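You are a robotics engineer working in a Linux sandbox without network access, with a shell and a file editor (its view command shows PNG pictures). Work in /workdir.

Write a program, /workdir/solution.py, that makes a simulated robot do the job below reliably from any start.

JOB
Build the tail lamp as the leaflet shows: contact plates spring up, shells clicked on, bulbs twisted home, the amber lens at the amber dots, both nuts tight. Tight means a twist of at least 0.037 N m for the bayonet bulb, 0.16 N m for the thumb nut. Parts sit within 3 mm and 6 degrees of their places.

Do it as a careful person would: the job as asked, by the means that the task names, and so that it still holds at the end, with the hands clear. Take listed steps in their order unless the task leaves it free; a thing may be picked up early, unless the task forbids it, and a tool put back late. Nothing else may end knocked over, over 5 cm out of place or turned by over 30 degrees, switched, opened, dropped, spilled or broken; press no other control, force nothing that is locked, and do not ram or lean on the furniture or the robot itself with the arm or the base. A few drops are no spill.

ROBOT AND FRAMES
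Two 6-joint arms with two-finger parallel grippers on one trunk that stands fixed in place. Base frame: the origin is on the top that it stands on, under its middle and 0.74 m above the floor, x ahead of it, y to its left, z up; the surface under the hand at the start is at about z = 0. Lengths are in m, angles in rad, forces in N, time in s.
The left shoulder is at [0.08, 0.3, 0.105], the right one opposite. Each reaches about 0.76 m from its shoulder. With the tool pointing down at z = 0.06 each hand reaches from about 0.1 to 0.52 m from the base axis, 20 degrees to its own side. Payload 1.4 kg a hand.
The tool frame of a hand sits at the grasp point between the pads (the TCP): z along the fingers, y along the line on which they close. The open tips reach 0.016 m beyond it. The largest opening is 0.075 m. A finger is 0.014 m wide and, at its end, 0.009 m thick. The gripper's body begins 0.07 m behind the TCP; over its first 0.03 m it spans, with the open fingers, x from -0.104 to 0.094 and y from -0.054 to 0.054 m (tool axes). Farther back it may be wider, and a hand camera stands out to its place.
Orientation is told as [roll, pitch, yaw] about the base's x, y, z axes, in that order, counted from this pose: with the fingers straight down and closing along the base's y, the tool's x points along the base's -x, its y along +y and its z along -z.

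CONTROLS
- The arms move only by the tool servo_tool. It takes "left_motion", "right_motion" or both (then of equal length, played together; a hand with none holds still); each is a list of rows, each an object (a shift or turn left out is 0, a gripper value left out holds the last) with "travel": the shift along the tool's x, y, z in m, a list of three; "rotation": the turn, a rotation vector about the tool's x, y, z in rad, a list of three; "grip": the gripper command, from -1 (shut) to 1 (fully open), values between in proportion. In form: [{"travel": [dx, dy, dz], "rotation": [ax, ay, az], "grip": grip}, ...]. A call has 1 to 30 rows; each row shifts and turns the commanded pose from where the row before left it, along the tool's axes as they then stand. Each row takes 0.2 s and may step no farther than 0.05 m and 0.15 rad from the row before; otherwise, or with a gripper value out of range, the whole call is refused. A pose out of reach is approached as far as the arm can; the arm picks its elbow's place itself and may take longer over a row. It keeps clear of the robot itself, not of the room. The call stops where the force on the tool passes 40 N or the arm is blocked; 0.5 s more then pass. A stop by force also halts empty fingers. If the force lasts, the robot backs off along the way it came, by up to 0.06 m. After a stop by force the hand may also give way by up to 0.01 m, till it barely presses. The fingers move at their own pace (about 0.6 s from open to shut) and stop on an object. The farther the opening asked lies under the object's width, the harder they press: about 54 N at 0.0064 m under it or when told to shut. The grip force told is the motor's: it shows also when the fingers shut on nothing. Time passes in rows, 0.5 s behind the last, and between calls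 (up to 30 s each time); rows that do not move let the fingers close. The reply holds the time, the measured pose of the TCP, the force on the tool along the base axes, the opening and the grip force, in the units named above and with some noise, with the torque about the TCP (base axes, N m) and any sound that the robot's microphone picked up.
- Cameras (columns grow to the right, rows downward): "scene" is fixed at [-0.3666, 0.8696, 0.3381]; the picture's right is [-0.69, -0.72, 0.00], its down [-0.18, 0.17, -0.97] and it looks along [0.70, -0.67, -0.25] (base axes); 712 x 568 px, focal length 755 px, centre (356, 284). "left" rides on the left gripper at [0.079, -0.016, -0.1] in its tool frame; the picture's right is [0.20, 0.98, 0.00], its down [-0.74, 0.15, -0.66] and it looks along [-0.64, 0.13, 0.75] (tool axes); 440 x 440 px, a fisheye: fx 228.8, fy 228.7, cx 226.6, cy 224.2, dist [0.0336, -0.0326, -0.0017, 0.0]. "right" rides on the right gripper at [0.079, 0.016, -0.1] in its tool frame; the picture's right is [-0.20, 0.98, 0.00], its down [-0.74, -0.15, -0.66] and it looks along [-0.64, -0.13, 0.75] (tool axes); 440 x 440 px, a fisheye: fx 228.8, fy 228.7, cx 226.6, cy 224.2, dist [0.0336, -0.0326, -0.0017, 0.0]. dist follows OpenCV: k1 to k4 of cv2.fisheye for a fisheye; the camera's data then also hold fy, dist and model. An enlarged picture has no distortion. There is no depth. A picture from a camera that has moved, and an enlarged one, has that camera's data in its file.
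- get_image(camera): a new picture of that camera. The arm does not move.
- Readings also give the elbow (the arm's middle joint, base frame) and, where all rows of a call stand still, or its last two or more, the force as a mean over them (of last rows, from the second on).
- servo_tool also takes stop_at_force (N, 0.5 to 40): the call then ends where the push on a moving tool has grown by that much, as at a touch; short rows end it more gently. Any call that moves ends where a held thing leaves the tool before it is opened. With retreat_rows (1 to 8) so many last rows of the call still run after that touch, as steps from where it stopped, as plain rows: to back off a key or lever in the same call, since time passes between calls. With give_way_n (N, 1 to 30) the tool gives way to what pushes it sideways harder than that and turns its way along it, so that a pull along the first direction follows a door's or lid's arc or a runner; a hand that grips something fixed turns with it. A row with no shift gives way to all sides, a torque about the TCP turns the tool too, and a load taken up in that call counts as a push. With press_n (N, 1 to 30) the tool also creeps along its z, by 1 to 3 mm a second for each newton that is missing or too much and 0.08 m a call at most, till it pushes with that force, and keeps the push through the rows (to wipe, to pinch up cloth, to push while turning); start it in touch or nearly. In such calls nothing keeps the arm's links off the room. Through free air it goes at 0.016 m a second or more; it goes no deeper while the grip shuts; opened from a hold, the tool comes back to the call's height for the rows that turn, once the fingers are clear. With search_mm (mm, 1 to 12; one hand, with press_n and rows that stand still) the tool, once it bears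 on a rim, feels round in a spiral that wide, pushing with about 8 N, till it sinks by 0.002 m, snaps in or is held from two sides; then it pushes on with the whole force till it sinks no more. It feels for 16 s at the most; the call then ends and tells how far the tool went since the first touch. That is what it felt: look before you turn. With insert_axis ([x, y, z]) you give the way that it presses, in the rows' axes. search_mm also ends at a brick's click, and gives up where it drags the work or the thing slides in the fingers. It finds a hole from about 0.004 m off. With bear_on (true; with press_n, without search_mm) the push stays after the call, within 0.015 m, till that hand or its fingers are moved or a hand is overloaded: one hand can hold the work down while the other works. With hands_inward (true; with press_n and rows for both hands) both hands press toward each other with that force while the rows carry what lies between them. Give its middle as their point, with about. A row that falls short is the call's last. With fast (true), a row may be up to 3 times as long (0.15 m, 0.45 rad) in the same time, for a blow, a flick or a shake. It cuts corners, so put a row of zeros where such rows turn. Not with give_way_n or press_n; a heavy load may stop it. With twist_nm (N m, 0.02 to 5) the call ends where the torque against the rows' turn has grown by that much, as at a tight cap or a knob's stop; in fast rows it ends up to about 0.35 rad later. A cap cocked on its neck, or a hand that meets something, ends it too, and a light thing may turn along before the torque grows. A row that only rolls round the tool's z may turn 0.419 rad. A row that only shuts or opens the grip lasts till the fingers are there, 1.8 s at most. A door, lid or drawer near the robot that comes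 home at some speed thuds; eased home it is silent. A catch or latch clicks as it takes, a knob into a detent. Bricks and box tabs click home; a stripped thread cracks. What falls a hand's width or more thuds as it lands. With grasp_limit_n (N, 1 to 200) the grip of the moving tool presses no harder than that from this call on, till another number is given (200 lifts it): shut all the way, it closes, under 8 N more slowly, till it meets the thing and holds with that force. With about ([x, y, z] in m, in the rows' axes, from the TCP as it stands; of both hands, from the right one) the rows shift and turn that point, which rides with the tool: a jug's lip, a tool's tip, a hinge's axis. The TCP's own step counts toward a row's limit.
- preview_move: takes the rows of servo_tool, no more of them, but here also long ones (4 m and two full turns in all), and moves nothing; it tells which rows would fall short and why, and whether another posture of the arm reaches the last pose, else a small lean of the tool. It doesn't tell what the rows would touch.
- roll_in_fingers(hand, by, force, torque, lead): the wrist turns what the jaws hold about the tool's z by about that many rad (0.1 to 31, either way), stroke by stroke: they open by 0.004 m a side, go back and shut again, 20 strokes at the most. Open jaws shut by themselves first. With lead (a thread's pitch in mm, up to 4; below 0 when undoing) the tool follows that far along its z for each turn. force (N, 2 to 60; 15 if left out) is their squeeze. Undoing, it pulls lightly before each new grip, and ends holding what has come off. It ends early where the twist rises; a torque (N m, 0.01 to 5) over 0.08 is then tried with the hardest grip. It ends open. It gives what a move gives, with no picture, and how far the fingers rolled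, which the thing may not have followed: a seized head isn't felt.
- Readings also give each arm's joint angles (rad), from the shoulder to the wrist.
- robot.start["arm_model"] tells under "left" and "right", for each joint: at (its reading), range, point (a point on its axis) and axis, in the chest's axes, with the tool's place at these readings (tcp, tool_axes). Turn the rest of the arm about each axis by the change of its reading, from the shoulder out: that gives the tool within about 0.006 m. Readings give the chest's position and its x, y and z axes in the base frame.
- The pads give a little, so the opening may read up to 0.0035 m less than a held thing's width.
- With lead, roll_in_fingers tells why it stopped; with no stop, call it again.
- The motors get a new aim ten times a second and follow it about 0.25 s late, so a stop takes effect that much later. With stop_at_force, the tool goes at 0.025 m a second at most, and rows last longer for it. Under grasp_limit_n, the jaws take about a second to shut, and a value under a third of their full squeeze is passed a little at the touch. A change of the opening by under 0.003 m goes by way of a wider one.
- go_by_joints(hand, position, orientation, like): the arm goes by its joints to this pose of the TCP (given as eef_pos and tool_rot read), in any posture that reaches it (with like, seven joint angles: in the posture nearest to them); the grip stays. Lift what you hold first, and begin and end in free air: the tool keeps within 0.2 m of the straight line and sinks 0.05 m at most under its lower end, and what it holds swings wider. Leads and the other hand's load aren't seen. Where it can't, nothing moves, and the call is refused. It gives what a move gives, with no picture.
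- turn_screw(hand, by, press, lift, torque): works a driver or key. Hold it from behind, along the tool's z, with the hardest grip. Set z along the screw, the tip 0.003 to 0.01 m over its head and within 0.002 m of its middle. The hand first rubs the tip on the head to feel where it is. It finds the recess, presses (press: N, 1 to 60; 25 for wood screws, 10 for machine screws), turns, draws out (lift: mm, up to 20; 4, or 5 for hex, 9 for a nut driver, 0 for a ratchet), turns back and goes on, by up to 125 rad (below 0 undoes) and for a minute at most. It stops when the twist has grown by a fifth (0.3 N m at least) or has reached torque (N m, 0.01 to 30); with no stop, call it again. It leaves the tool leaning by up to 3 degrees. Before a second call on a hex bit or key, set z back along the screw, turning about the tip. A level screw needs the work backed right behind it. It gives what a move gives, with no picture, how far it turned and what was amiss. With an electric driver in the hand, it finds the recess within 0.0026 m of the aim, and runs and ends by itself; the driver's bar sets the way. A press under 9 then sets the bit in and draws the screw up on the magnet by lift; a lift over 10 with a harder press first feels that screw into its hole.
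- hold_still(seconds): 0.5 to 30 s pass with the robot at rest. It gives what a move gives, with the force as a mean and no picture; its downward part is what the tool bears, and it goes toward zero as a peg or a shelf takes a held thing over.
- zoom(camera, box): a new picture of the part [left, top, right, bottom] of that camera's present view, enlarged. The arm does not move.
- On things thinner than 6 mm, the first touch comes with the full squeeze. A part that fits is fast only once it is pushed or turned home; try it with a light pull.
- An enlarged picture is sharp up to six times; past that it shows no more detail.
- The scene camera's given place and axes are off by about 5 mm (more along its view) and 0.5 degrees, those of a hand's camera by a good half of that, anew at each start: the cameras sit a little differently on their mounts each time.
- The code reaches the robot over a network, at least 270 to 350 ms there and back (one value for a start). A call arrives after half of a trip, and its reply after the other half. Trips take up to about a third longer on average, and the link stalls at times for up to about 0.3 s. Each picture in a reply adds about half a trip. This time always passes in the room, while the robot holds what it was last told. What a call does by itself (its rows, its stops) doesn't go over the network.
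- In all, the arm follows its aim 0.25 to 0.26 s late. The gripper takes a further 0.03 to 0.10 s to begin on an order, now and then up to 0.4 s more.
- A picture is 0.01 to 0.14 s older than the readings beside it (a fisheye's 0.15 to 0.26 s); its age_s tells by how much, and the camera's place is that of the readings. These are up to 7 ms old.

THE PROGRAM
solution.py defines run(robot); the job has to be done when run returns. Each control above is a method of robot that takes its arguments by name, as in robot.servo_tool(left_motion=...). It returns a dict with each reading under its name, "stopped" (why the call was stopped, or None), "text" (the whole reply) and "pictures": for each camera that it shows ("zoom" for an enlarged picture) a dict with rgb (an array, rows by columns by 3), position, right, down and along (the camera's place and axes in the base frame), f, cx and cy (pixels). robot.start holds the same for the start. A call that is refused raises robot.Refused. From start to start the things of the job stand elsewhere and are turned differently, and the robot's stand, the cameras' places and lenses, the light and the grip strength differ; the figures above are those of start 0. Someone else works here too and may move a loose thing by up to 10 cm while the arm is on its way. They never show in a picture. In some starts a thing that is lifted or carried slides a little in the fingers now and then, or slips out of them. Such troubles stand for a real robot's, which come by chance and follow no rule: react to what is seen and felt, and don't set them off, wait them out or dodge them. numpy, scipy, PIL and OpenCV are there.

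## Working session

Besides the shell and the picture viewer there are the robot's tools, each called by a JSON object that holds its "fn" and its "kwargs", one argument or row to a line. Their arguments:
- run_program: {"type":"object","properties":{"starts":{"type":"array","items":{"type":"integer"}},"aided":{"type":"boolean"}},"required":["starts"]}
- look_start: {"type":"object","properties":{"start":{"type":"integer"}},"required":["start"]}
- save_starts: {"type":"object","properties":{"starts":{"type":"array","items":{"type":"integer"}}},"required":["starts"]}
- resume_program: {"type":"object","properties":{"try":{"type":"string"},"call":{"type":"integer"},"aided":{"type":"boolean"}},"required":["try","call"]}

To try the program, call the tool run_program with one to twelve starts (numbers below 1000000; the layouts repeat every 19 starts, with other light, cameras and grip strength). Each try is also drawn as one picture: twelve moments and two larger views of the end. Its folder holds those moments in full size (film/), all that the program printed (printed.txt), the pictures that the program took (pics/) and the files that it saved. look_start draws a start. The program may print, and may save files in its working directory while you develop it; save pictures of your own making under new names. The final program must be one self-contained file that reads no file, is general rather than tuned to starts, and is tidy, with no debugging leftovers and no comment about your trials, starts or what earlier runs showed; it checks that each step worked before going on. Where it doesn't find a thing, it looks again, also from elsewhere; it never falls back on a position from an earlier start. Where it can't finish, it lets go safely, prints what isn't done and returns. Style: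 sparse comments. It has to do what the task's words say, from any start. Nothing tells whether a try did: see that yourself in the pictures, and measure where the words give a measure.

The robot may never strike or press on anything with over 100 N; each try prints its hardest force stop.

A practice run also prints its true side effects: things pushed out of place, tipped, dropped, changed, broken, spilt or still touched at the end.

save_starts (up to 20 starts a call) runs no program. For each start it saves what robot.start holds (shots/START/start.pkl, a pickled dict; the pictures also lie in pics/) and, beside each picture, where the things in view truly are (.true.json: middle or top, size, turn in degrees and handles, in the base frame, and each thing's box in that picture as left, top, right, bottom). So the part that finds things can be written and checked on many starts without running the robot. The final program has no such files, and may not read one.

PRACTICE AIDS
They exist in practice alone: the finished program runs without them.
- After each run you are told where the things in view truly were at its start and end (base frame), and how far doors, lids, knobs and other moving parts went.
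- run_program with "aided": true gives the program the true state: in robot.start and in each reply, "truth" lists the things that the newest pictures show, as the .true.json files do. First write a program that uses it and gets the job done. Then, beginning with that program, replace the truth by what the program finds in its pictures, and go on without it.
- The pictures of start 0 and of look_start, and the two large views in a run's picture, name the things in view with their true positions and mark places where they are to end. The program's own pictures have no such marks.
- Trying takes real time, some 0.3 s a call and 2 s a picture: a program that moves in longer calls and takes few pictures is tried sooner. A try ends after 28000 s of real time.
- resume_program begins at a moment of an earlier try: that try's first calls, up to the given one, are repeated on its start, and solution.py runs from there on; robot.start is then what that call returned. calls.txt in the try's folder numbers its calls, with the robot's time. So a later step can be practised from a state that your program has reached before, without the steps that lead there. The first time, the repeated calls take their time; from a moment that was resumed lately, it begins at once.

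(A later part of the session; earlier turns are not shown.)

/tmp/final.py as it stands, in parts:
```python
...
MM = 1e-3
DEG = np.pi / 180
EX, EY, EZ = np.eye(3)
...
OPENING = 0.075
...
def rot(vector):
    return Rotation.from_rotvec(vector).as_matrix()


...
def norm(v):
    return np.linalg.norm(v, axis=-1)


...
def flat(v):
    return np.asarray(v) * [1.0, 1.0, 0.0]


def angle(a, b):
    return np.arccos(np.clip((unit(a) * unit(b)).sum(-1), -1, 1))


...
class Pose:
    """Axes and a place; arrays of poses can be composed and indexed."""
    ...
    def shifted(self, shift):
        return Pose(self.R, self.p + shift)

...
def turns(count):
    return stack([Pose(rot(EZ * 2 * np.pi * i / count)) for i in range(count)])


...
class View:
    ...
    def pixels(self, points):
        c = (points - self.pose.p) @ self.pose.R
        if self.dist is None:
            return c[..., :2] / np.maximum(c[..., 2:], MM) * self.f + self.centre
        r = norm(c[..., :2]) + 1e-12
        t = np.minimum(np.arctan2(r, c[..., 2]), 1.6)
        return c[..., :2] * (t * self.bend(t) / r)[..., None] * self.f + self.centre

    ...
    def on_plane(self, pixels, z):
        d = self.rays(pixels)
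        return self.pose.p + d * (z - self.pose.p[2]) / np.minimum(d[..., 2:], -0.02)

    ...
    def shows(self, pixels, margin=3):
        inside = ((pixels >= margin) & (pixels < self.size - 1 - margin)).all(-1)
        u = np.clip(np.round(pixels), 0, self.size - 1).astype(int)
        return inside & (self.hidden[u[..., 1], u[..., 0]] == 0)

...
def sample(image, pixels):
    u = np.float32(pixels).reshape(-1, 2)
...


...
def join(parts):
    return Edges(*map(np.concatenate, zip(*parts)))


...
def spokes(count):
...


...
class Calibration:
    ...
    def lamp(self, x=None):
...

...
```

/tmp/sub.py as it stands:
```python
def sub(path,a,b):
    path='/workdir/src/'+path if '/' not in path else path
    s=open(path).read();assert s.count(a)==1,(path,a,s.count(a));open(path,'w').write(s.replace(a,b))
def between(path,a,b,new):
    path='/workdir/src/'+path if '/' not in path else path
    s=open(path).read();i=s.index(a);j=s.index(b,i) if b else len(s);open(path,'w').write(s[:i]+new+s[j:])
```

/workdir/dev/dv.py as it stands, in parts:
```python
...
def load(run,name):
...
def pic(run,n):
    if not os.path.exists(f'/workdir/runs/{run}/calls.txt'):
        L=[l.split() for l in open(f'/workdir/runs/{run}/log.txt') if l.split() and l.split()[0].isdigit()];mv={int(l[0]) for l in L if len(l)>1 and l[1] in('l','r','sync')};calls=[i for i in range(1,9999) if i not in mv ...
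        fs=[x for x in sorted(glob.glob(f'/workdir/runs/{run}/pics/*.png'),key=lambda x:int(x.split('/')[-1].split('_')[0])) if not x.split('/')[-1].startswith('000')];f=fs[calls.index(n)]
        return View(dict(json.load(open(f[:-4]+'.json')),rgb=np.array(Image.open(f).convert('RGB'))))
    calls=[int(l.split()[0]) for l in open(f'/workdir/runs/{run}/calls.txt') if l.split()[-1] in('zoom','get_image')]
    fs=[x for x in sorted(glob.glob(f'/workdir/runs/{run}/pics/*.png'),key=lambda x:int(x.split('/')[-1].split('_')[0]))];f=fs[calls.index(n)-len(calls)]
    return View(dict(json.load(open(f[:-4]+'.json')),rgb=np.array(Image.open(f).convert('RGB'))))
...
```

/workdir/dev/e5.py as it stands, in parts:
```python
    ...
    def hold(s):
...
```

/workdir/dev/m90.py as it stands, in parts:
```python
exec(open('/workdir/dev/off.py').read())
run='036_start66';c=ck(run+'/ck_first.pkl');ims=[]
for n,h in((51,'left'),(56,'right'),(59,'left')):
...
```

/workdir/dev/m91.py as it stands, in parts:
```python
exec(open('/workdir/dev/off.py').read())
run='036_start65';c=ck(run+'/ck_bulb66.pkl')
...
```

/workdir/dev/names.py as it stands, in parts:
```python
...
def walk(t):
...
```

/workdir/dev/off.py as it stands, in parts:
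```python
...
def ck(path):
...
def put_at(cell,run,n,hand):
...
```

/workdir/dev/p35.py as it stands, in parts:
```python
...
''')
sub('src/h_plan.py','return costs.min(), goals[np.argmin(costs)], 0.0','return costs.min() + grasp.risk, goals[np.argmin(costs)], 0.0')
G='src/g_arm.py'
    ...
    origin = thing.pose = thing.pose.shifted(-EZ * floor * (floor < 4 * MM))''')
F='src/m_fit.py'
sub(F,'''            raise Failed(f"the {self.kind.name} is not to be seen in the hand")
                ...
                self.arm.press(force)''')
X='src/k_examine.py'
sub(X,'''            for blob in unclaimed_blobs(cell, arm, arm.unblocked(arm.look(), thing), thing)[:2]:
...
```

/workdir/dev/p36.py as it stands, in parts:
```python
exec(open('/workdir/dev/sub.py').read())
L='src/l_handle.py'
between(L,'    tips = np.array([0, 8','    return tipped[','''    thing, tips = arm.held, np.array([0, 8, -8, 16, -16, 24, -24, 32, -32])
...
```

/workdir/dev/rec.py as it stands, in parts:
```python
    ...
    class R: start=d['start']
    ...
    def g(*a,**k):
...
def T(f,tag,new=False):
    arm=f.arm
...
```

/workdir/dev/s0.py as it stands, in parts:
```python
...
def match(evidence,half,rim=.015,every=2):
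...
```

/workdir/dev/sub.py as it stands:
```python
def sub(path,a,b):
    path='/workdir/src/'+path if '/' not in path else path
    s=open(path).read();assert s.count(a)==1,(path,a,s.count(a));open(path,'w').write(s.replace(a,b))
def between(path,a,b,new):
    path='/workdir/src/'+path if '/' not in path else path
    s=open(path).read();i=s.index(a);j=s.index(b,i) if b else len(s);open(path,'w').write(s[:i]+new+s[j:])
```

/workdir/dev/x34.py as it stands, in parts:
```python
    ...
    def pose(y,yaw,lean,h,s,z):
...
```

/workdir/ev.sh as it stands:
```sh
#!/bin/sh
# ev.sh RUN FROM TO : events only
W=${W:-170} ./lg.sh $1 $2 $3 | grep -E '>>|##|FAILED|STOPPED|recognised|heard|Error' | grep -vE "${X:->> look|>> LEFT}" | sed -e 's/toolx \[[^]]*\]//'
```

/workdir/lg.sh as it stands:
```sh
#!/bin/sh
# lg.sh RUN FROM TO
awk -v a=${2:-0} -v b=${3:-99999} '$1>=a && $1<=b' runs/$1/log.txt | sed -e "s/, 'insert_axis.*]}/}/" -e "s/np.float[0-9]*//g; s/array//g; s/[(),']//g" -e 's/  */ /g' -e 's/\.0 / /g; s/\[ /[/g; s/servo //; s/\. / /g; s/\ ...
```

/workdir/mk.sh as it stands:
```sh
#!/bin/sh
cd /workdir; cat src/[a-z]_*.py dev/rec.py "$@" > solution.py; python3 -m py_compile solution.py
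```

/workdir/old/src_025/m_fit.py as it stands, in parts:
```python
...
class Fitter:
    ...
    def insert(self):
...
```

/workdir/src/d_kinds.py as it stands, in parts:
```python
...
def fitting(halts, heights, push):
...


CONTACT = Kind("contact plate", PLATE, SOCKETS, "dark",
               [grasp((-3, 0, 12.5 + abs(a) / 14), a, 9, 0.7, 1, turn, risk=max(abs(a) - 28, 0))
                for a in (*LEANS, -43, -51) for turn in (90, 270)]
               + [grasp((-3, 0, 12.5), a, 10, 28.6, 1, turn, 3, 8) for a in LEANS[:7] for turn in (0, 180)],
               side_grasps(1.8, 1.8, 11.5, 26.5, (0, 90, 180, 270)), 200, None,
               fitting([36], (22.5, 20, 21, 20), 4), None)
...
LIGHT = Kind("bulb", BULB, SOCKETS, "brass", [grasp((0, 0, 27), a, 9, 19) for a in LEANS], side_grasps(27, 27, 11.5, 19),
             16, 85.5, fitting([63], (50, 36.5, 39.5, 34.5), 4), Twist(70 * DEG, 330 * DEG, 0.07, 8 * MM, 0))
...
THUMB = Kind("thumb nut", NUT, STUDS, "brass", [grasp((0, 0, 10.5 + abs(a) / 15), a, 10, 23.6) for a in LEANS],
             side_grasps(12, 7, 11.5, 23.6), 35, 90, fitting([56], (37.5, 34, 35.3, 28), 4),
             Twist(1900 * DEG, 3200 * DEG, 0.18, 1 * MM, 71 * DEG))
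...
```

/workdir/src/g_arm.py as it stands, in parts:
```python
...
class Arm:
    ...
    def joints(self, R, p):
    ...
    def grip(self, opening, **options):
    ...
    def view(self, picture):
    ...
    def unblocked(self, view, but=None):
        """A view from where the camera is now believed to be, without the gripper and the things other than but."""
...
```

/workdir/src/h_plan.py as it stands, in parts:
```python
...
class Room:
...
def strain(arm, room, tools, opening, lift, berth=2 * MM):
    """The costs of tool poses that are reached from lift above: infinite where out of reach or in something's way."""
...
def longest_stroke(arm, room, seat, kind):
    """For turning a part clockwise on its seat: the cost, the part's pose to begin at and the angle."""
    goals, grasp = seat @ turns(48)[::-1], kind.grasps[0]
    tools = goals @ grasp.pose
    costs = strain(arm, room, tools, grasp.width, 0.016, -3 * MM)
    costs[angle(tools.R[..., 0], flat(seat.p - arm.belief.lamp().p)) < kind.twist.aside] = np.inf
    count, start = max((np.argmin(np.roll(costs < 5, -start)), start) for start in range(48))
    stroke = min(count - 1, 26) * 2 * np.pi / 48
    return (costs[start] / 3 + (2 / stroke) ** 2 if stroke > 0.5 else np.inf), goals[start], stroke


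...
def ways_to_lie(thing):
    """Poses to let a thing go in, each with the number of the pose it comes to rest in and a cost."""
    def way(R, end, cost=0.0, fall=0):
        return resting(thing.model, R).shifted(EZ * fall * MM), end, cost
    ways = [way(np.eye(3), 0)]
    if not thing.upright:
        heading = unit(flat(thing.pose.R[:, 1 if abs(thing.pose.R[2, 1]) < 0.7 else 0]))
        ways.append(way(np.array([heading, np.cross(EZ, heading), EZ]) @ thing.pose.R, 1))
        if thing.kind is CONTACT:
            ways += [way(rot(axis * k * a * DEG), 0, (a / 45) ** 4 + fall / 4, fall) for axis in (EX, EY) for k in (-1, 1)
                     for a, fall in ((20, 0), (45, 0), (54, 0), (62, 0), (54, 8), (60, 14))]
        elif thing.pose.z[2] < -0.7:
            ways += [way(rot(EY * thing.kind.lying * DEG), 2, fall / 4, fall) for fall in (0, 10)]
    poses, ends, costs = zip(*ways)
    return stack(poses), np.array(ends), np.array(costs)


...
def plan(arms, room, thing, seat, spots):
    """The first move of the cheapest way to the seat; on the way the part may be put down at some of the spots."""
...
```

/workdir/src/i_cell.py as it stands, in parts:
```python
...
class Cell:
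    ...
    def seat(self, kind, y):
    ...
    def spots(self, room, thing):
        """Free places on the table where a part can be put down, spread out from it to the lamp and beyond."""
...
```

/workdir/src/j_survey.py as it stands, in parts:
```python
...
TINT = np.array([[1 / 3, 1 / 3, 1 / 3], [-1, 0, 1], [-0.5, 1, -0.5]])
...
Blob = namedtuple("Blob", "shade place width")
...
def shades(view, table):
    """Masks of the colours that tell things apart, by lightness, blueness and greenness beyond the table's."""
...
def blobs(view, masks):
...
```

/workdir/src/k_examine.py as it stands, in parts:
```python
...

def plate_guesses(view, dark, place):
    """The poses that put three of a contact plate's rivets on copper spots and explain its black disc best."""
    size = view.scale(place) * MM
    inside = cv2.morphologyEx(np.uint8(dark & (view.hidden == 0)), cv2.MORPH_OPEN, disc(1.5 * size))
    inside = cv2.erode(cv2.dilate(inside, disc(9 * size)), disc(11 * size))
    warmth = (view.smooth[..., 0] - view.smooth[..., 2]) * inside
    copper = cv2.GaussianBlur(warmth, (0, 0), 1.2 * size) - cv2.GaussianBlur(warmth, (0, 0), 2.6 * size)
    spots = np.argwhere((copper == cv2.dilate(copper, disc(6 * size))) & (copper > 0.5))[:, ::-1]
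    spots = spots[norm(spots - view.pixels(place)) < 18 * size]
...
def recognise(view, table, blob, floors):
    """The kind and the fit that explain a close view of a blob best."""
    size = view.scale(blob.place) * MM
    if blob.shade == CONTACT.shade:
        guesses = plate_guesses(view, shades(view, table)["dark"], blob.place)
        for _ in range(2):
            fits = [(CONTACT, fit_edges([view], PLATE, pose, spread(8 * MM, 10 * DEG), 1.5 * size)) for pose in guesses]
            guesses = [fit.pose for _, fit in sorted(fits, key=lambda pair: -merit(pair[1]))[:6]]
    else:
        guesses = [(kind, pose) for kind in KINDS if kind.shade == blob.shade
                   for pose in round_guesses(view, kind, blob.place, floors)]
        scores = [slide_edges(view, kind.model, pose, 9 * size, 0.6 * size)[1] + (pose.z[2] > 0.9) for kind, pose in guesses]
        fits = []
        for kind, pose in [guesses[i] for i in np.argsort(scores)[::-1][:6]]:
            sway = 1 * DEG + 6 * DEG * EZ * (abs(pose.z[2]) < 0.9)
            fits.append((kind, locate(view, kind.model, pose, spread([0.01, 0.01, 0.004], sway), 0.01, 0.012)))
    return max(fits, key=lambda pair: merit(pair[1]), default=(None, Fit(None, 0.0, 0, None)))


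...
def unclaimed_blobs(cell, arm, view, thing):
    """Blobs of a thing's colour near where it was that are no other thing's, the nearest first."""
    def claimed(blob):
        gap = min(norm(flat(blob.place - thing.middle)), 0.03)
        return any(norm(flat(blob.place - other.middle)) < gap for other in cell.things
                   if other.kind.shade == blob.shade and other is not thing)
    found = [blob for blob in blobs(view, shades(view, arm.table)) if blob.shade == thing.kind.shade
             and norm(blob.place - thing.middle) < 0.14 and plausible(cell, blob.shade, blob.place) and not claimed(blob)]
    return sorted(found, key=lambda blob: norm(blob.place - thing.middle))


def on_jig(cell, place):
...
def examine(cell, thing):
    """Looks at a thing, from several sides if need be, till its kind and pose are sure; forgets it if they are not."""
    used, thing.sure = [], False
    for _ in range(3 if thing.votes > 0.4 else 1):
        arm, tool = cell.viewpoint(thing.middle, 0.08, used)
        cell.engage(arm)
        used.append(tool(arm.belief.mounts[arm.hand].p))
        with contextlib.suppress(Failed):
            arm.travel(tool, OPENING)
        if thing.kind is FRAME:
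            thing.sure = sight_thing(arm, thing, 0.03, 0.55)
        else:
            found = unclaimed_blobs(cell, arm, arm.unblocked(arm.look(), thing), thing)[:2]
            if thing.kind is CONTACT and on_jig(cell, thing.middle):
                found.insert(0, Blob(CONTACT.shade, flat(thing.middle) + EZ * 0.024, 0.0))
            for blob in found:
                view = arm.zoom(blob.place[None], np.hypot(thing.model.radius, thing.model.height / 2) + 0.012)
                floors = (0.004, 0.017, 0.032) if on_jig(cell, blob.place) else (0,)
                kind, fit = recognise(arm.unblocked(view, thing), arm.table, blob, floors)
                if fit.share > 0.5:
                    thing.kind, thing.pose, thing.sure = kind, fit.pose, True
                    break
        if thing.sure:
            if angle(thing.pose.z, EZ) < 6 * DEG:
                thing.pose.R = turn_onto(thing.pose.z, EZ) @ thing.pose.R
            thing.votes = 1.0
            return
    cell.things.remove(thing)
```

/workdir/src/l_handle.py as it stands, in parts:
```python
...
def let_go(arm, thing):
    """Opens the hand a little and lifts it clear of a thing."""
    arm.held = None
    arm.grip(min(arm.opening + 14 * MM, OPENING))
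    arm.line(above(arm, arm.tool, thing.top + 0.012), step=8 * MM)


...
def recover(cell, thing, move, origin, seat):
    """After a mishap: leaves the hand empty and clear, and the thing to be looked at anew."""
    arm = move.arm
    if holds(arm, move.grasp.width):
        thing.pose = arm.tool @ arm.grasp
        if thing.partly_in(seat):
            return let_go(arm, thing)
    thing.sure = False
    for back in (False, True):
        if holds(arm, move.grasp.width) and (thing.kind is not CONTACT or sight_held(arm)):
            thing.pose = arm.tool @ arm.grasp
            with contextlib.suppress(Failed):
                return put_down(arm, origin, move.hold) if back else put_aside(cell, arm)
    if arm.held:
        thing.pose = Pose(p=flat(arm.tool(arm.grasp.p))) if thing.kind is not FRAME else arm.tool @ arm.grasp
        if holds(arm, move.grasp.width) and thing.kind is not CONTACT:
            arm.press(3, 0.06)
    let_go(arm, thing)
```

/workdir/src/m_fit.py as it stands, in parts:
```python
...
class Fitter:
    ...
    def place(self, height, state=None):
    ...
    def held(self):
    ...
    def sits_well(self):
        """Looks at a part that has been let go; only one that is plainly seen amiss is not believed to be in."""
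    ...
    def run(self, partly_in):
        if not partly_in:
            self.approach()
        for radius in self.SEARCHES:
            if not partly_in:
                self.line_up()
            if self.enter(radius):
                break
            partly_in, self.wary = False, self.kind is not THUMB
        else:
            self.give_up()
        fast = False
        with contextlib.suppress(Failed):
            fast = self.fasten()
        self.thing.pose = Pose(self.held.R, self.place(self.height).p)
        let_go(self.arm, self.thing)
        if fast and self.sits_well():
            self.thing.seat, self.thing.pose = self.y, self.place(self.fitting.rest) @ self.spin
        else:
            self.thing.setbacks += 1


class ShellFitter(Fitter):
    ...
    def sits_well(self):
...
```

```bash
cd /workdir && cat > dev/p37.py <<'E'
exec(open('/workdir/dev/sub.py').read())
sub('l_handle.py','''    arm.held = None
    arm.grip(min(arm.opening + 14 * MM, OPENING))
''','''    arm.held, width = None, arm.opening
    try:
        arm.grip(min(width + 14 * MM, OPENING))
    except Failed:
        arm.grip(min(width + 9 * MM, OPENING))
''')
sub('l_handle.py','''    thing.sure = False
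    for back in''','''    thing.sure = thing.seat is not None
    for back in''')
sub('m_fit.py','''        self.thing.pose = Pose(self.held.R, self.place(self.height).p)
        let_go(self.arm, self.thing)
        if fast and self.sits_well():
            self.thing.seat, self.thing.pose = self.y, self.place(self.fitting.rest) @ self.spin
        else:
            self.thing.setbacks += 1
''','''        self.thing.pose, self.thing.seat = Pose(self.held.R, self.place(self.height).p), self.y if fast else None
        let_go(self.arm, self.thing)
        if fast and self.sits_well():
            self.thing.pose = self.place(self.fitting.rest) @ self.spin
        else:
            self.thing.seat = None
            self.thing.setbacks += 1
''')
sub('h_plan.py','''    costs = strain(arm, room, tools, grasp.width, 0.016, -3 * MM)
    costs[angle(tools.R[..., 0], flat(seat.p - arm.belief.lamp().p)) < kind.twist.aside] = np.inf
    count, start = max((np.argmin(np.roll(costs < 5, -start)), start) for start in range(48))
''','''    costs, entries = (strain(arm, room, tools, grasp.width, lift, -3 * MM)
                      for lift in (0.016, kind.fitting.rim - kind.fitting.rest + 0.014))
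    costs[angle(tools.R[..., 0], flat(seat.p - arm.belief.lamp().p)) < kind.twist.aside] = np.inf
    count, start = max((np.argmin(np.roll(costs < 5, -start)) * (entries[start] < 5), start) for start in range(48))
''')
sub('h_plan.py','''    ways = [way(np.eye(3), 0)]
    if not thing.upright:
''','''    ways = [way(np.eye(3), 0)]
    if thing.upright and thing.kind is CONTACT and angle(thing.pose.z, EZ) > 6 * DEG:
        ways += [way(rot(axis * a * DEG), 0, 0.5) for axis in (EX, EY) for a in (-20, 20)]
    if not thing.upright:
''')
E
python3 dev/p37.py && cat > dev/m92.py <<'E'
exec(open('/workdir/dev/off.py').read())
import time
c=ck('036_start66/ck_plate-66.pkl')
t=[t for t in c.things if t.kind is CONTACT and t.seat is None][0]
a,v=put_at(c,'036_start66',113,'left');print(t.middle)
d=pickle.load(open(sorted(glob.glob('/workdir/runs/036_start66/fit/11[6-9]_Plate.pkl')+glob.glob('/workdir/runs/036_start66/fit/12?_Plate.pkl'))[0],'rb'))
t.pose=Pose(d[4],d[5]);t.sure=True;print(t.pose.p,angle(t.pose.z,EZ)/DEG)
for y in (0,66):
    room=c.room(t);spots=c.spots(room,t);t0=time.time();m=plan(c.arms,room,t,c.seat(CONTACT,y),spots)
    print(m.cost,m.arm.hand,m.final,angle(m.hold.z,-EZ)/DEG,m.goal.p,angle(m.goal.z,EZ)/DEG,time.time()-t0)
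E
python3 dev/m92.py
cat > dev/m93.py <<'E'
exec(open('/workdir/dev/off.py').read())
import sys
def old(arm, room, seat, kind):
    goals, grasp = seat @ turns(48)[::-1], kind.grasps[0]
    tools = goals @ grasp.pose
    costs = strain(arm, room, tools, grasp.width, 0.016, -3 * MM)
    costs[angle(tools.R[..., 0], flat(seat.p - arm.belief.lamp().p)) < kind.twist.aside] = np.inf
    count, start = max((np.argmin(np.roll(costs < 5, -start)), start) for start in range(48))
    stroke = min(count - 1, 26) * 2 * np.pi / 48
    return (costs[start] / 3 + (2 / stroke) ** 2 if stroke > 0.5 else np.inf), goals[start], stroke
for run in sorted(glob.glob('/workdir/runs/03[56]_start*')):
    run=run.split('/')[-1];o=[]
    for f,kind in(('ck_bulb',LIGHT),('ck_bezel0',THUMB)):
        fs=sorted(glob.glob(f'/workdir/runs/{run}/{f}*'),key=lambda f:pickle.load(open(f,'rb'))['n'])
        if not fs: continue
        c=ck(run+'/'+fs[0].split('/')[-1]);room=c.room()
        for y in kind.places:
            s=c.seat(kind,y);t=[t for t in c.things if t.kind is kind and t.seat==y];room=c.room(t[0] if t else None)
            o.append('%d/%d'%tuple(max(g(a,room,s,kind)[2] for a in c.arms)/DEG for g in(old,longest_stroke)))
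    print(run,int(run[9:])%19,*o,flush=True)
E
python3 dev/m93.py
```

```text
035_start39 1 195/195 195/195 195/195 127/127 180/180
035_start40 2 195/195 195/195 195/195 157/157 157/157
035_start43 5 195/195 195/195 195/195 119/119 97/90
035_start47 9 195/195 195/195 195/195 90/90 119/119
035_start48 10 195/195 195/195 195/195 119/119 90/90
035_start50 12 195/195 195/195 195/195 165/165 142/142
035_start51 13 195/195 195/195 195/195 157/157 157/157
035_start52 14 195/195 195/195 195/195 165/165 142/142
035_start53 15 195/195 195/195 195/195 119/119 180/180
035_start54 16 195/195 195/195 195/195 135/135 172/172
035_start55 17
035_start56 18 195/195 195/195 195/195 172/172 142/142
036_start57 0 195/195 195/195 195/195 119/119 180/180
036_start60 3 195/195 195/195 195/195 135/135 187/187
036_start61 4 195/195 195/195 195/195 150/150 165/165
036_start62 5 195/195 195/195 195/195 119/119 180/180
036_start63 6
036_start64 7 195/195 195/195 195/195 165/165 157/157
036_start65 8 195/195 82/82 195/195 105/105 105/105
036_start66 9
036_start67 10 195/195 195/195 195/195 119/119 90/90
036_start68 11 195/195 195/195 195/195 157/157 150/150
036_start74 17 195/195 195/195 195/195 127/127 180/180
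036_start75 18 195/195 195/195 195/195 172/172 142/142Traceback (most recent call last):
  File "/workdir/dev/m92.py", line 5, in <module>
    a,v=put_at(c,'036_start66',113,'left');print(t.middle)
        ~~~~~~^^^^^^^^^^^^^^^^^^^^^^^^^^^^
  File "<string>", line 20, in put_at
  File "<string>", line 54, in pic
ValueError: 113 is not in list
```

```bash
cd /workdir && sed -i "s/a,v=put_at(c,'036_start66',113,'left');//" dev/m92.py && python3 dev/m92.py; cat > dev/m94.py <<'E'
exec(open('/workdir/dev/off.py').read())
c=ck('036_start65/ck_bulb66.pkl');room=c.room();s=c.seat(LIGHT,0)
for a in c.arms:
    cost,g,st=longest_stroke(a,room,s,LIGHT);t=(g@LIGHT.grasps[0].pose).shifted(EZ*.0225);print(a.hand,cost,st/DEG,np.degrees(a.joints(t.R,t.p)))
E
python3 dev/m94.py
```

```text
[0.14 0.18 0.  ]
[0.14 0.18 0.01] 28.199669005322995
7.138530402063244 left False 43.00000000012289 [ 0.25 -0.02  0.  ] 20.000000000314866 6.110462188720703
7.239654031199408 left False 43.00000000012289 [ 0.25 -0.02  0.  ] 20.000000000314866 6.1565375328063965
left 3.1813908940322153 75.0 [ -40.01   30.38   59.33   90.49    0.95 -112.08]
right 3.152877468725652 82.5 [  50.27   29.78   59.91   89.72    0.81 -115.95]
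```

```bash
cd /workdir && cat > dev/p38.py <<'E'
exec(open('/workdir/dev/sub.py').read())
sub('k_examine.py','''def plate_guesses(view, dark, place):''','''def shaded(view, table, place):
    """The table's colour round a place that may lie in shadow."""
    u = view.pixels(flat(place) + spokes(24) * 0.022)
    light, blue, green = (sample(view.log, u[view.shows(u)]).reshape(-1, 3) @ TINT.T - table).T
    bare = (np.abs(blue) < 0.13) & (np.abs(green) < 0.05) & (light > -1)
    return table + EX * np.clip(np.median(light[bare]) + 0.15, -0.45, 0) if bare.sum() > 4 else table


def plate_guesses(view, dark, place):''')
sub('k_examine.py','''shades(view, table)["dark"], blob.place)''','''shades(view, shaded(view, table, blob.place))["dark"], blob.place)''')
sub('k_examine.py','''    found = [blob for blob in blobs(view, shades(view, arm.table)) if blob.shade == thing.kind.shade
''','''    masks = shades(view, shaded(view, arm.table, thing.middle) if thing.kind is CONTACT else arm.table)
    found = [blob for blob in blobs(view, masks) if blob.shade == thing.kind.shade
''')
sub('k_examine.py','''            if thing.kind is CONTACT and on_jig(cell, thing.middle):
                found.insert(0, Blob(CONTACT.shade, flat(thing.middle) + EZ * 0.024, 0.0))
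''','''            if thing.kind is CONTACT and not any(norm(flat(blob.place - thing.middle)) < 0.015 for blob in found):
                found.insert(0, Blob(CONTACT.shade, flat(thing.middle) + EZ * (0.024 if on_jig(cell, thing.middle) else 0.005), 0.0))
''')
E
python3 dev/p38.py; sed -n 40,60p dev/dv.py; cat > dev/m95.py <<'E'
exec(open('/workdir/dev/off.py').read())
import re,sys
for run in sorted(glob.glob('/workdir/runs/03[56]_start*')):
    run=run.split('/')[-1];L=open(f'/workdir/runs/{run}/log.txt').read().split('\n');c=ck(run+'/ck_first.pkl');calls=[l.split() for l in open(f'/workdir/runs/{run}/calls.txt') if l[0].isdigit()]
    o=[]
    for i,l in enumerate(L):
        m=re.match(r'(\d+) ## examine contact plate \[(.*?)\]',l)
        if not m or int(m[1])>300: continue
        p=np.array(m[2].split(),float)*MM;n=int(m[1])+1
        while calls[n-1][-1]!='get_image': n+=1
        hand=[x for x in L[i:i+12] if re.match(r'\d+\s+[lr] ',x) and int(x.split()[0])<n][-1].split()[1];hand=dict(l='left',r='right')[hand]
        a,v=put_at(c,run,n,hand);v=a.unblocked(v);T=shaded(v,a.table,p)
        d=[min([norm(flat(b.place-p))/MM for b in blobs(v,shades(v,t)) if b.shade=='dark']+[999]) for t in(a.table,T)]
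        s='%d sh%.2f %d/%d'%(n,T[0]-a.table[0],*d)
        if T[0]-a.table[0]<-.03 and calls[n][-1]=='zoom':
            a,z=put_at(c,run,n+1,hand);z=a.unblocked(z);b=Blob('dark',z.on_plane(z.size/2,.005),0);f=[]
            keep=shaded
            for k in (0,1):
                shaded=keep if k else (lambda v,t,p:t)
                r=recognise(z,a.table,b,(0,))[1];f.append('%.2f@%d'%(r.share,angle(r.pose.z,EZ)/DEG if r.pose else -1))
            s+=' '+'/'.join(f)
        o.append(s)
    print(run,' | '.join(o),flush=True)
E
python3 dev/m95.py
```

```text
                J=np.hstack(J);w=(s>0)/(1+(off/(L/3))**2)**2/1.0
                A+=J.T@(J*w[:,None]);c+=J.T@(w*off)
            S=A[6:,:6]@np.linalg.inv(A[:6,:6]);H+=A[6:,6:]-S@A[:6,6:];b+=c[6:]-S@c[:6];o.append if 0 else None
            o_share=f.share
        for a,x in zip(free,np.linalg.solve(H,b)): g[a]+=x
    if report: print({a:round(float(g[a]),2) for a in g})
    return g
MODELS=dict(shell=SHELL,lens=LENS,bulb=BULB,nut=NUT,stud=STUD,Plate=PLATE,Bezel=BEZEL,Lamp=LAMP)
def pic(run,n):
    if not os.path.exists(f'/workdir/runs/{run}/calls.txt'):
        L=[l.split() for l in open(f'/workdir/runs/{run}/log.txt') if l.split() and l.split()[0].isdigit()];mv={int(l[0]) for l in L if len(l)>1 and l[1] in('l','r','sync')};calls=[i for i in range(1,9999) if i not in mv]
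        fs=[x for x in sorted(glob.glob(f'/workdir/runs/{run}/pics/*.png'),key=lambda x:int(x.split('/')[-1].split('_')[0])) if not x.split('/')[-1].startswith('000')];f=fs[calls.index(n)]
        return View(dict(json.load(open(f[:-4]+'.json')),rgb=np.array(Image.open(f).convert('RGB'))))
    calls=[int(l.split()[0]) for l in open(f'/workdir/runs/{run}/calls.txt') if l.split()[-1] in('zoom','get_image')]
    fs=[x for x in sorted(glob.glob(f'/workdir/runs/{run}/pics/*.png'),key=lambda x:int(x.split('/')[-1].split('_')[0]))];f=fs[calls.index(n)-len(calls)]
    return View(dict(json.load(open(f[:-4]+'.json')),rgb=np.array(Image.open(f).convert('RGB'))))
def case(path):
    run=path.split('/')[-3];n,name=path.split('/')[-1][:-4].split('_');d=pickle.load(open(path,'rb'));v=pic(run,int(n));v.pose=Pose(d[0],d[1])
    v.hidden=np.unpackbits(d[6])[:v.hidden.size].reshape(v.hidden.shape);v.n=int(n)
    return v,MODELS.get(name),Pose(d[2],d[3]),Pose(d[4],d[5]),d[7],d[8],d[9]
SC=np.array([MM]*3+[DEG]*3)
035_start39 49 sh-0.22 2/2 0.38@155/0.38@155 | 83 sh0.00 11/11 | 112 sh0.00 0/0
035_start40 49 sh0.00 1/1 | 78 sh-0.28 12/13 0.70@0/0.70@0 | 108 sh-0.04 80/6 | 115 sh-0.45 287/45 | 118 sh-0.18 202/999 | 170 sh-0.05 82/128 0.38@94/0.00@-1 | 178 sh-0.24 37/31 0.75@2/0.74@2
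035_start43 49 sh-0.06 3/2 0.78@146/0.79@147 | 69 sh-0.15 3/2 0.70@146/0.70@146 | 91 sh0.00 22/22 | 120 sh0.00 14/14 | 132 sh0.00 6/6 | 164 sh0.00 4/4
035_start47 51 sh-0.45 117/6 0.24@72/0.24@72 | 64 sh0.00 1/1 | 114 sh-0.23 3/3 0.75@28/0.75@28 | 201 sh-0.20 3/3 0.76@24/0.76@24 | 284 sh-0.14 15/15 0.76@0/0.76@0 | 287 sh-0.17 1/1 0.75@0/0.75@0 | 290 sh-0.17 1/1 0.74@0/0.74@0
035_start48 49 sh-0.07 234/10 | 81 sh-0.04 2/2 0.69@1/0.69@1 | 111 sh0.00 2/2
035_start50 49 sh-0.15 5/1 0.78@0/0.78@0 | 80 sh-0.21 2/2 0.67@0/0.67@0 | 114 sh-0.01 1/1
035_start51 49 sh0.00 0/0 | 79 sh0.00 5/5 | 109 sh0.00 5/5
035_start52 49 sh-0.09 1/1 0.81@1/0.82@1 | 79 sh-0.21 2/3 0.69@1/0.68@1 | 110 sh-0.45 191/4
035_start53 49 sh0.00 3/3 | 78 sh0.00 13/13 | 108 sh0.00 1/1
035_start54 47 sh0.00 3/3 | 78 sh0.00 3/3 | 109 sh0.00 0/0
035_start55 49 sh0.00 6/6 | 79 sh0.00 4/4 | 111 sh0.00 2/2
035_start56 49 sh-0.22 7/5 0.54@89/0.55@89 | 133 sh-0.12 5/4 0.27@134/0.31@69 | 226 sh-0.10 2/2 0.64@0/0.64@0 | 259 sh0.00 7/7 | 273 sh0.00 68/68
036_start57 49 sh-0.03 3/3 0.80@0/0.80@0 | 78 sh0.00 1/1 | 99 sh-0.17 1/1 0.77@146/0.77@146 | 118 sh-0.10 21/21 0.82@0/0.82@0 | 147 sh0.00 2/2
036_start60 49 sh0.00 3/3 | 81 sh0.00 2/2 | 111 sh0.00 0/0
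036_start61 47 sh0.00 1/1 | 79 sh0.00 7/7 | 109 sh0.00 3/3
036_start62 49 sh-0.11 3/3 0.83@146/0.83@146 | 69 sh-0.09 3/3 0.87@145/0.87@145 | 91 sh-0.08 9/9 0.84@1/0.84@1 | 148 sh0.00 14/14 | 160 sh-0.01 8/8 | 173 sh0.00 2/2 | 202 sh0.00 9/9 | 215 sh0.00 8/8 | 235 sh-0.08 2/2 0.80@1/0.80@1
036_start63 47 sh0.00 2/2 | 95 sh0.00 4/4 | 147 sh0.00 3/3 | 290 sh0.00 999/999
036_start64 49 sh0.00 122/122 | 89 sh-0.09 0/0 0.77@1/0.77@1 | 119 sh-0.20 7/6 0.76@1/0.76@1
036_start65 51 sh-0.11 3/3 0.74@0/0.74@0 | 81 sh0.00 2/2 | 147 sh0.00 2/2 | 167 sh0.00 16/16
036_start66 51 sh-0.45 119/5 0.00@-1/0.00@-1 | 63 sh-0.08 2/2 0.75@0/0.76@0 | 83 sh-0.27 1/1 0.74@0/0.73@0 | 114 sh-0.14 4/4 0.74@28/0.73@28 | 201 sh-0.06 2/2 0.78@0/0.78@0 | 285 sh-0.17 132/2
036_start67 49 sh0.00 999/999 | 126 sh0.00 7/7 | 155 sh0.00 2/2
036_start68 49 sh-0.01 5/5 | 78 sh-0.21 5/5 0.73@1/0.73@1 | 110 sh0.00 5/5
036_start74 49 sh0.00 4/4 | 83 sh0.00 4/4 | 113 sh0.00 3/3
036_start75 49 sh-0.10 2/2 0.56@89/0.55@89 | 71 sh-0.04 0/0 0.80@0/0.80@0 | 106 sh-0.11 5/5 0.74@0/0.75@0 | 140 sh-0.03 7/7 0.78@0/0.78@0 | 150 sh0.00 60/60
```

```bash
cd /workdir && for s in 57 60 61 62 64 65 67 68 74 75; do echo "== $s $(tail -1 runs/036_start$s/calls.txt)"; ./ev.sh 036_start$s 0 9999 | grep -E "FAILED|STUCK|MOVED|pop|thud|sits False|tight False|## survey" | grep -v "^0 " | cut -c1-130; done
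```

```text
== 57 833 1966.5 s servo_tool
209 FAILED in take the socket shell is not where it was
585 >> sits False [-0.6 1.2 4.1 2.9 -4 0.1]
== 60 686 1653.8 s servo_tool
601 FAILED in take the left hand did not get where it was sent
== 61 683 1648.9 s servo_tool
133 >> STUCK contact_plate 66 l est [0.4 0.8 24.1] tilt 2 true 2 2 23 -91 0
221 FAILED in take the socket shell is not where it was
345 >> MOVED bulb block [0.21 -0.025 0.009] [0.211 -0.029 0.009] -90 -90.0
== 62 923 2200.4 s servo_tool
116 >> STUCK contact_plate -66 l est [-1.9 -1.5 22.2] tilt 1 true -2 -1 22 30 2
155 FAILED in call a call was refused: it found no way there; nothing moved
155 FAILED in take the left hand did not get where it was sent
168 FAILED in take the left hand did not get where it was sent
210 FAILED in take the left hand did not get where it was sent
552 >> sits False [1.1 -0.5 -0.9 -1.6 -3.9 0.2]
584 FAILED in advance the red lens cannot be reached
587 FAILED in advance the red lens cannot be reached
== 64 727 1787.0 s servo_tool
== 65 908 2164.6 s servo_tool
105 >> STUCK contact_plate 0 l est [-3.5 -1.4 22.9] tilt 4 true -3 -1 21 -59 6
119 >> STUCK contact_plate 0 l est [-0.7 0.6 22.4] tilt 3 true 0 1 20 -60 4
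279 >> STUCK socket_shell 66 l est [-2.4 -1.1 16.1] tilt 4 true -1 1 16 38 4
370 FAILED in settle the right hand did not get where it was sent
399 FAILED in settle the right hand did not get where it was sent
428 FAILED in settle the right hand did not get where it was sent
== 67 816 1944.4 s servo_tool
50 FAILED in call a call was refused: it found no way there; nothing moved
50 FAILED in travel the left hand did not get where it was sent
61 >> MOVED plate board [0.153 0.336 0.009] [0.157 0.333 0.009] -97 -95.0
76 >> STUCK contact_plate -66 l est [6.4 3.2 24.1] tilt 7 true 4 2 19 134 17
93 >> sits False [0.1 0.2 0.9 3.5 -2.7 0.5]
291 >> STUCK bulb 66 l est [-1.2 -1 44 ] tilt 1 true 0 -1 45 5 2
312 >> STUCK bulb 66 l est [-1.6 1.4 40.6] tilt 2 true 0 1 39 5 5
333 >> STUCK bulb 66 l est [-1.3 1.4 41.2] tilt 2 true 0 1 40 2 5
333 FAILED in run the bulb does not go into its place
== 68 721 1720.7 s servo_tool
472 FAILED in take the right hand did not get where it was sent
== 74 1019 2544.2 s servo_tool
192 >> STUCK socket_shell -66 l est [-0.2 3.2 19 ] tilt 2 true -1 2 15 84 9
244 >> STUCK socket_shell 0 l est [-2.2 0 22.9] tilt 1 true -1 2 23 -29 0
296 >> STUCK socket_shell 66 l est [-2.7 0.9 23.2] tilt 2 true -1 2 23 -47 1
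683 >> STUCK bezel 0 r est [-0.1 0.8 56.8] tilt 1 true -2 2 52 -92 2 0 66 16 0 0 0 16 0 -1 -66 16 0
== 75 861 1995.5 s servo_tool
145 FAILED in take the contact plate is not where it was
529 >> STUCK bezel 0 r est [2.6 -1.3 54.8] tilt 3 true 3 -1 48 90 3 1 65 16 1 0 0 16 0 0 -66 16 0
551 >> STUCK bezel 0 r est [2.5 -2 55.4] tilt 4 true 2 -2 46 89 4 2 65 15 4 0 0 16 0 0 -66 16 0
681 >> STUCK thumb_nut 125 r est [-1.5 -2.1 37.1] tilt 1 true -1 -4 37 -158 1
```

```bash
cd /workdir && f(){ ./lg.sh $1 $2 $3 | grep -v "fit \|sync" | cut -c1-${4:-175}; }; f 036_start60 594 604; echo; f 036_start68 466 476; echo; f 036_start62 148 170; echo; f 036_start67 48 62
```

```text
595 l 4 t1348 [277.8 -127.3 29.5] F [0 -2 -1] Tz0.07 w45.7 
597 l 4 t1351 [277.1 -127.6 20.4] F [4 -6 2] Tz0.05 w45.7 
598 l 3 t1352 [278.7 -128.8 24.6] F [-4 6 -3] Tz0.01 w45.7 
599 l 1 t1354 [278.5 -128.9 24.6] F [1 -3 2] Tz-0.04 w22.9 {grasp_limit_n: 35} 
600 l 6 t1356 [279.3 -129.1 47.4] F [-1 0 0] Tz-0.03 w0 stopped in row 6 left hand: the held thing left the tool; the commanded pose is now the measured one 
601 FAILED in take the left hand did not get where it was sent
601 ## recover
602 l 1 t1359 [279.2 -129.2 47.3] F [1 1 0] Tz0.00 w14 
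603 l 3 t1360 [280.4 -130.4 48.8] F [-5 7 -2] Tz0.03 w14 
603 ## examine thumb nut [279.2 -129.4 7.4] 1.00
604 l 27 t1370 [120.3 478 127 ] F [2 3 2] Tz0.04 w14 

466 r 5 t984 [479.5 -558 37.3] F [6 -3 0] Tz0.03 w74.9 
468 r 5 t986 [480 -557.9 29.1] F [1 -1 3] Tz0.09 w74.9 
469 r 3 t988 [479.4 -557.1 25.7] F [1 -1 2] Tz-0.02 w74.9 
470 r 1 t990 [479.3 -556.3 24.3] F [-10 4 0] Tz-0.07 w56.9 {grasp_limit_n: 200} 
471 r 6 t992 [479.4 -556.5 46.7] F [-2 0 -1] Tz0.00 w0 stopped in row 6 right hand: the held thing left the tool; the commanded pose is now the measured one 
472 FAILED in take the right hand did not get where it was sent
472 ## recover
473 r 1 t995 [479.4 -556.6 46.9] F [-1 -1 1] Tz0.01 w14.1 
474 r 6 t997 [479.5 -555 72.3] F [-11 5 -3] Tz0.04 w14.1 
474 ## examine bezel [477.4 -592.5 39 ] 1.00
475 r 9 t1000 [459.7 -591.9 113.6] F [9 -6 3] Tz-0.08 w14.1 
476 r 1 t1002 [459.6 -591.6 112.6] F [1 -1 0] Tz-0.02 w74.6 

149 recognised contact plate 0.69 [185.1 350.3 19.5] 0
149 ## take contact plate [185.1 350.3 22.5] tilt 0 left cost 0.7 lean 10 final 0
150 l 1 t391 [178.5 352.8 83.3] F [-1 -1 0] Tz0.03 w22.8 
151 l 11 t394 [197.6 358.2 66.2] F [4 1 2] Tz0.05 w22.8 
153 l 5 t397 [182.8 353 52.9] F [4 2 1] Tz0.06 w22.8 
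155 l 5 t399 [183.8 352.8 46.5] F [-1 0 1] Tz-0.07 w22.8 ["left hand out of reach approached as far as the arm can: row 3 row 3: the arm would meet the robots body; short
155 REFUSED go_by_joints a call was refused: it found no way there; nothing moved
155 FAILED in call a call was refused: it found no way there; nothing moved
155 FAILED in take the left hand did not get where it was sent
155 ## recover
156 l 1 t401 [183.7 352.8 46.1] F [-2 0 -1] Tz-0.07 w36.9 
157 l 5 t402 [193 356.6 61.6] F [-3 -1 -2] Tz0.00 w36.9 
157 ## examine contact plate [183.7 349.7 22.9] 1.00
158 l 11 t406 [179.4 358.1 102.2] F [3 0 2] Tz-0.04 w36.9 
159 l 1 t407 [179.8 358 101.7] F [1 0 2] Tz-0.07 w74.7 
161 recognised contact plate 0.71 [185.1 350.3 19.3] 0
161 ## take contact plate [185.1 350.3 22.3] tilt 0 left cost 3.8 lean 10 final 0
162 l 1 t413 [179.3 358.3 101.3] F [-1 -1 0] Tz0.03 w22.2 
163 l 11 t416 [196.9 358.7 64.5] F [4 2 1] Tz0.06 w22.2 
165 l 5 t419 [184 353.2 52.1] F [3 2 1] Tz0.02 w22.2 
167 l 5 t421 [184.5 353.1 46.4] F [0 0 1] Tz-0.05 w22.2 ["left hand out of reach approached as far as the arm can: row 3 row 3: the arm would meet the robots body; short 
168 FAILED in take the left hand did not get where it was sent
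168 ## recover
169 l 1 t423 [184 353.1 46 ] F [-1 1 0] Tz0.00 w36.8 
170 l 5 t425 [191.4 356.9 64.8] F [-2 -3 -1] Tz0.06 w36.8 
170 ## examine contact plate [201.8 408.1 3 ] 0.70

48 l 9 t132 [155.8 273.5 83.3] F [3 1 3] Tz-0.06 w75 
50 l 22 t138 [183.8 271.5 92.4] F [3 0 1] Tz0.01 w75 ["left hand out of reach approached as far as the arm can: row 19 row 19: the arm would meet the robots body; short b
50 REFUSED go_by_joints a call was refused: it found no way there; nothing moved
50 FAILED in call a call was refused: it found no way there; nothing moved
50 FAILED in travel the left hand did not get where it was sent
52 recognised contact plate 0.76 [141.5 269.9 12.6] 0
52 ## take contact plate [141.5 269.9 15.6] tilt 0 left cost 3.2 lean 20 final 0
53 l 1 t146 [183.5 270.7 90.9] F [0 0 0] Tz0.00 w11.5 
54 l 23 t152 [145.1 271.7 56.9] F [4 -1 1] Tz0.09 w11.5 
56 l 4 t155 [141.9 274.9 43.2] F [-1 -2 2] Tz0.05 w11.5 
58 l 4 t158 [141.9 274.2 34.8] F [4 2 6] Tz-0.12 w11.4 
59 l 1 t159 [141.6 274.6 34.9] F [-1 -1 4] Tz-0.07 w0.4 {grasp_limit_n: 200} 
60 l 6 t161 [143.5 275.7 56.4] F [0 -1 -2] Tz0.04 w0.4 
61 >> MOVED plate board [0.153 0.336 0.009] [0.157 0.333 0.009] -97 -95.0
62 l 29 t169 [368.1 34.5 63.1] F [0 0 1] Tz0.08 w0.4 
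```

```bash
cd /workdir && awk 'length>132{print FILENAME": "FNR": "length}' src/*.py; ./mk.sh dev/x29.py && python3 dev/names.py solution.py; cp -r src old/src_037
```

```text
src/e_kin.py: 60: 135
src/g_arm.py: 14: 133
src/g_arm.py: 16: 133
src/j_survey.py: 170: 134
src/k_examine.py: 147: 133
undefined self in top
undefined ST in run
undefined ST in begin
unused ['begin', 'restore']
unused methods []
unread attributes []
```

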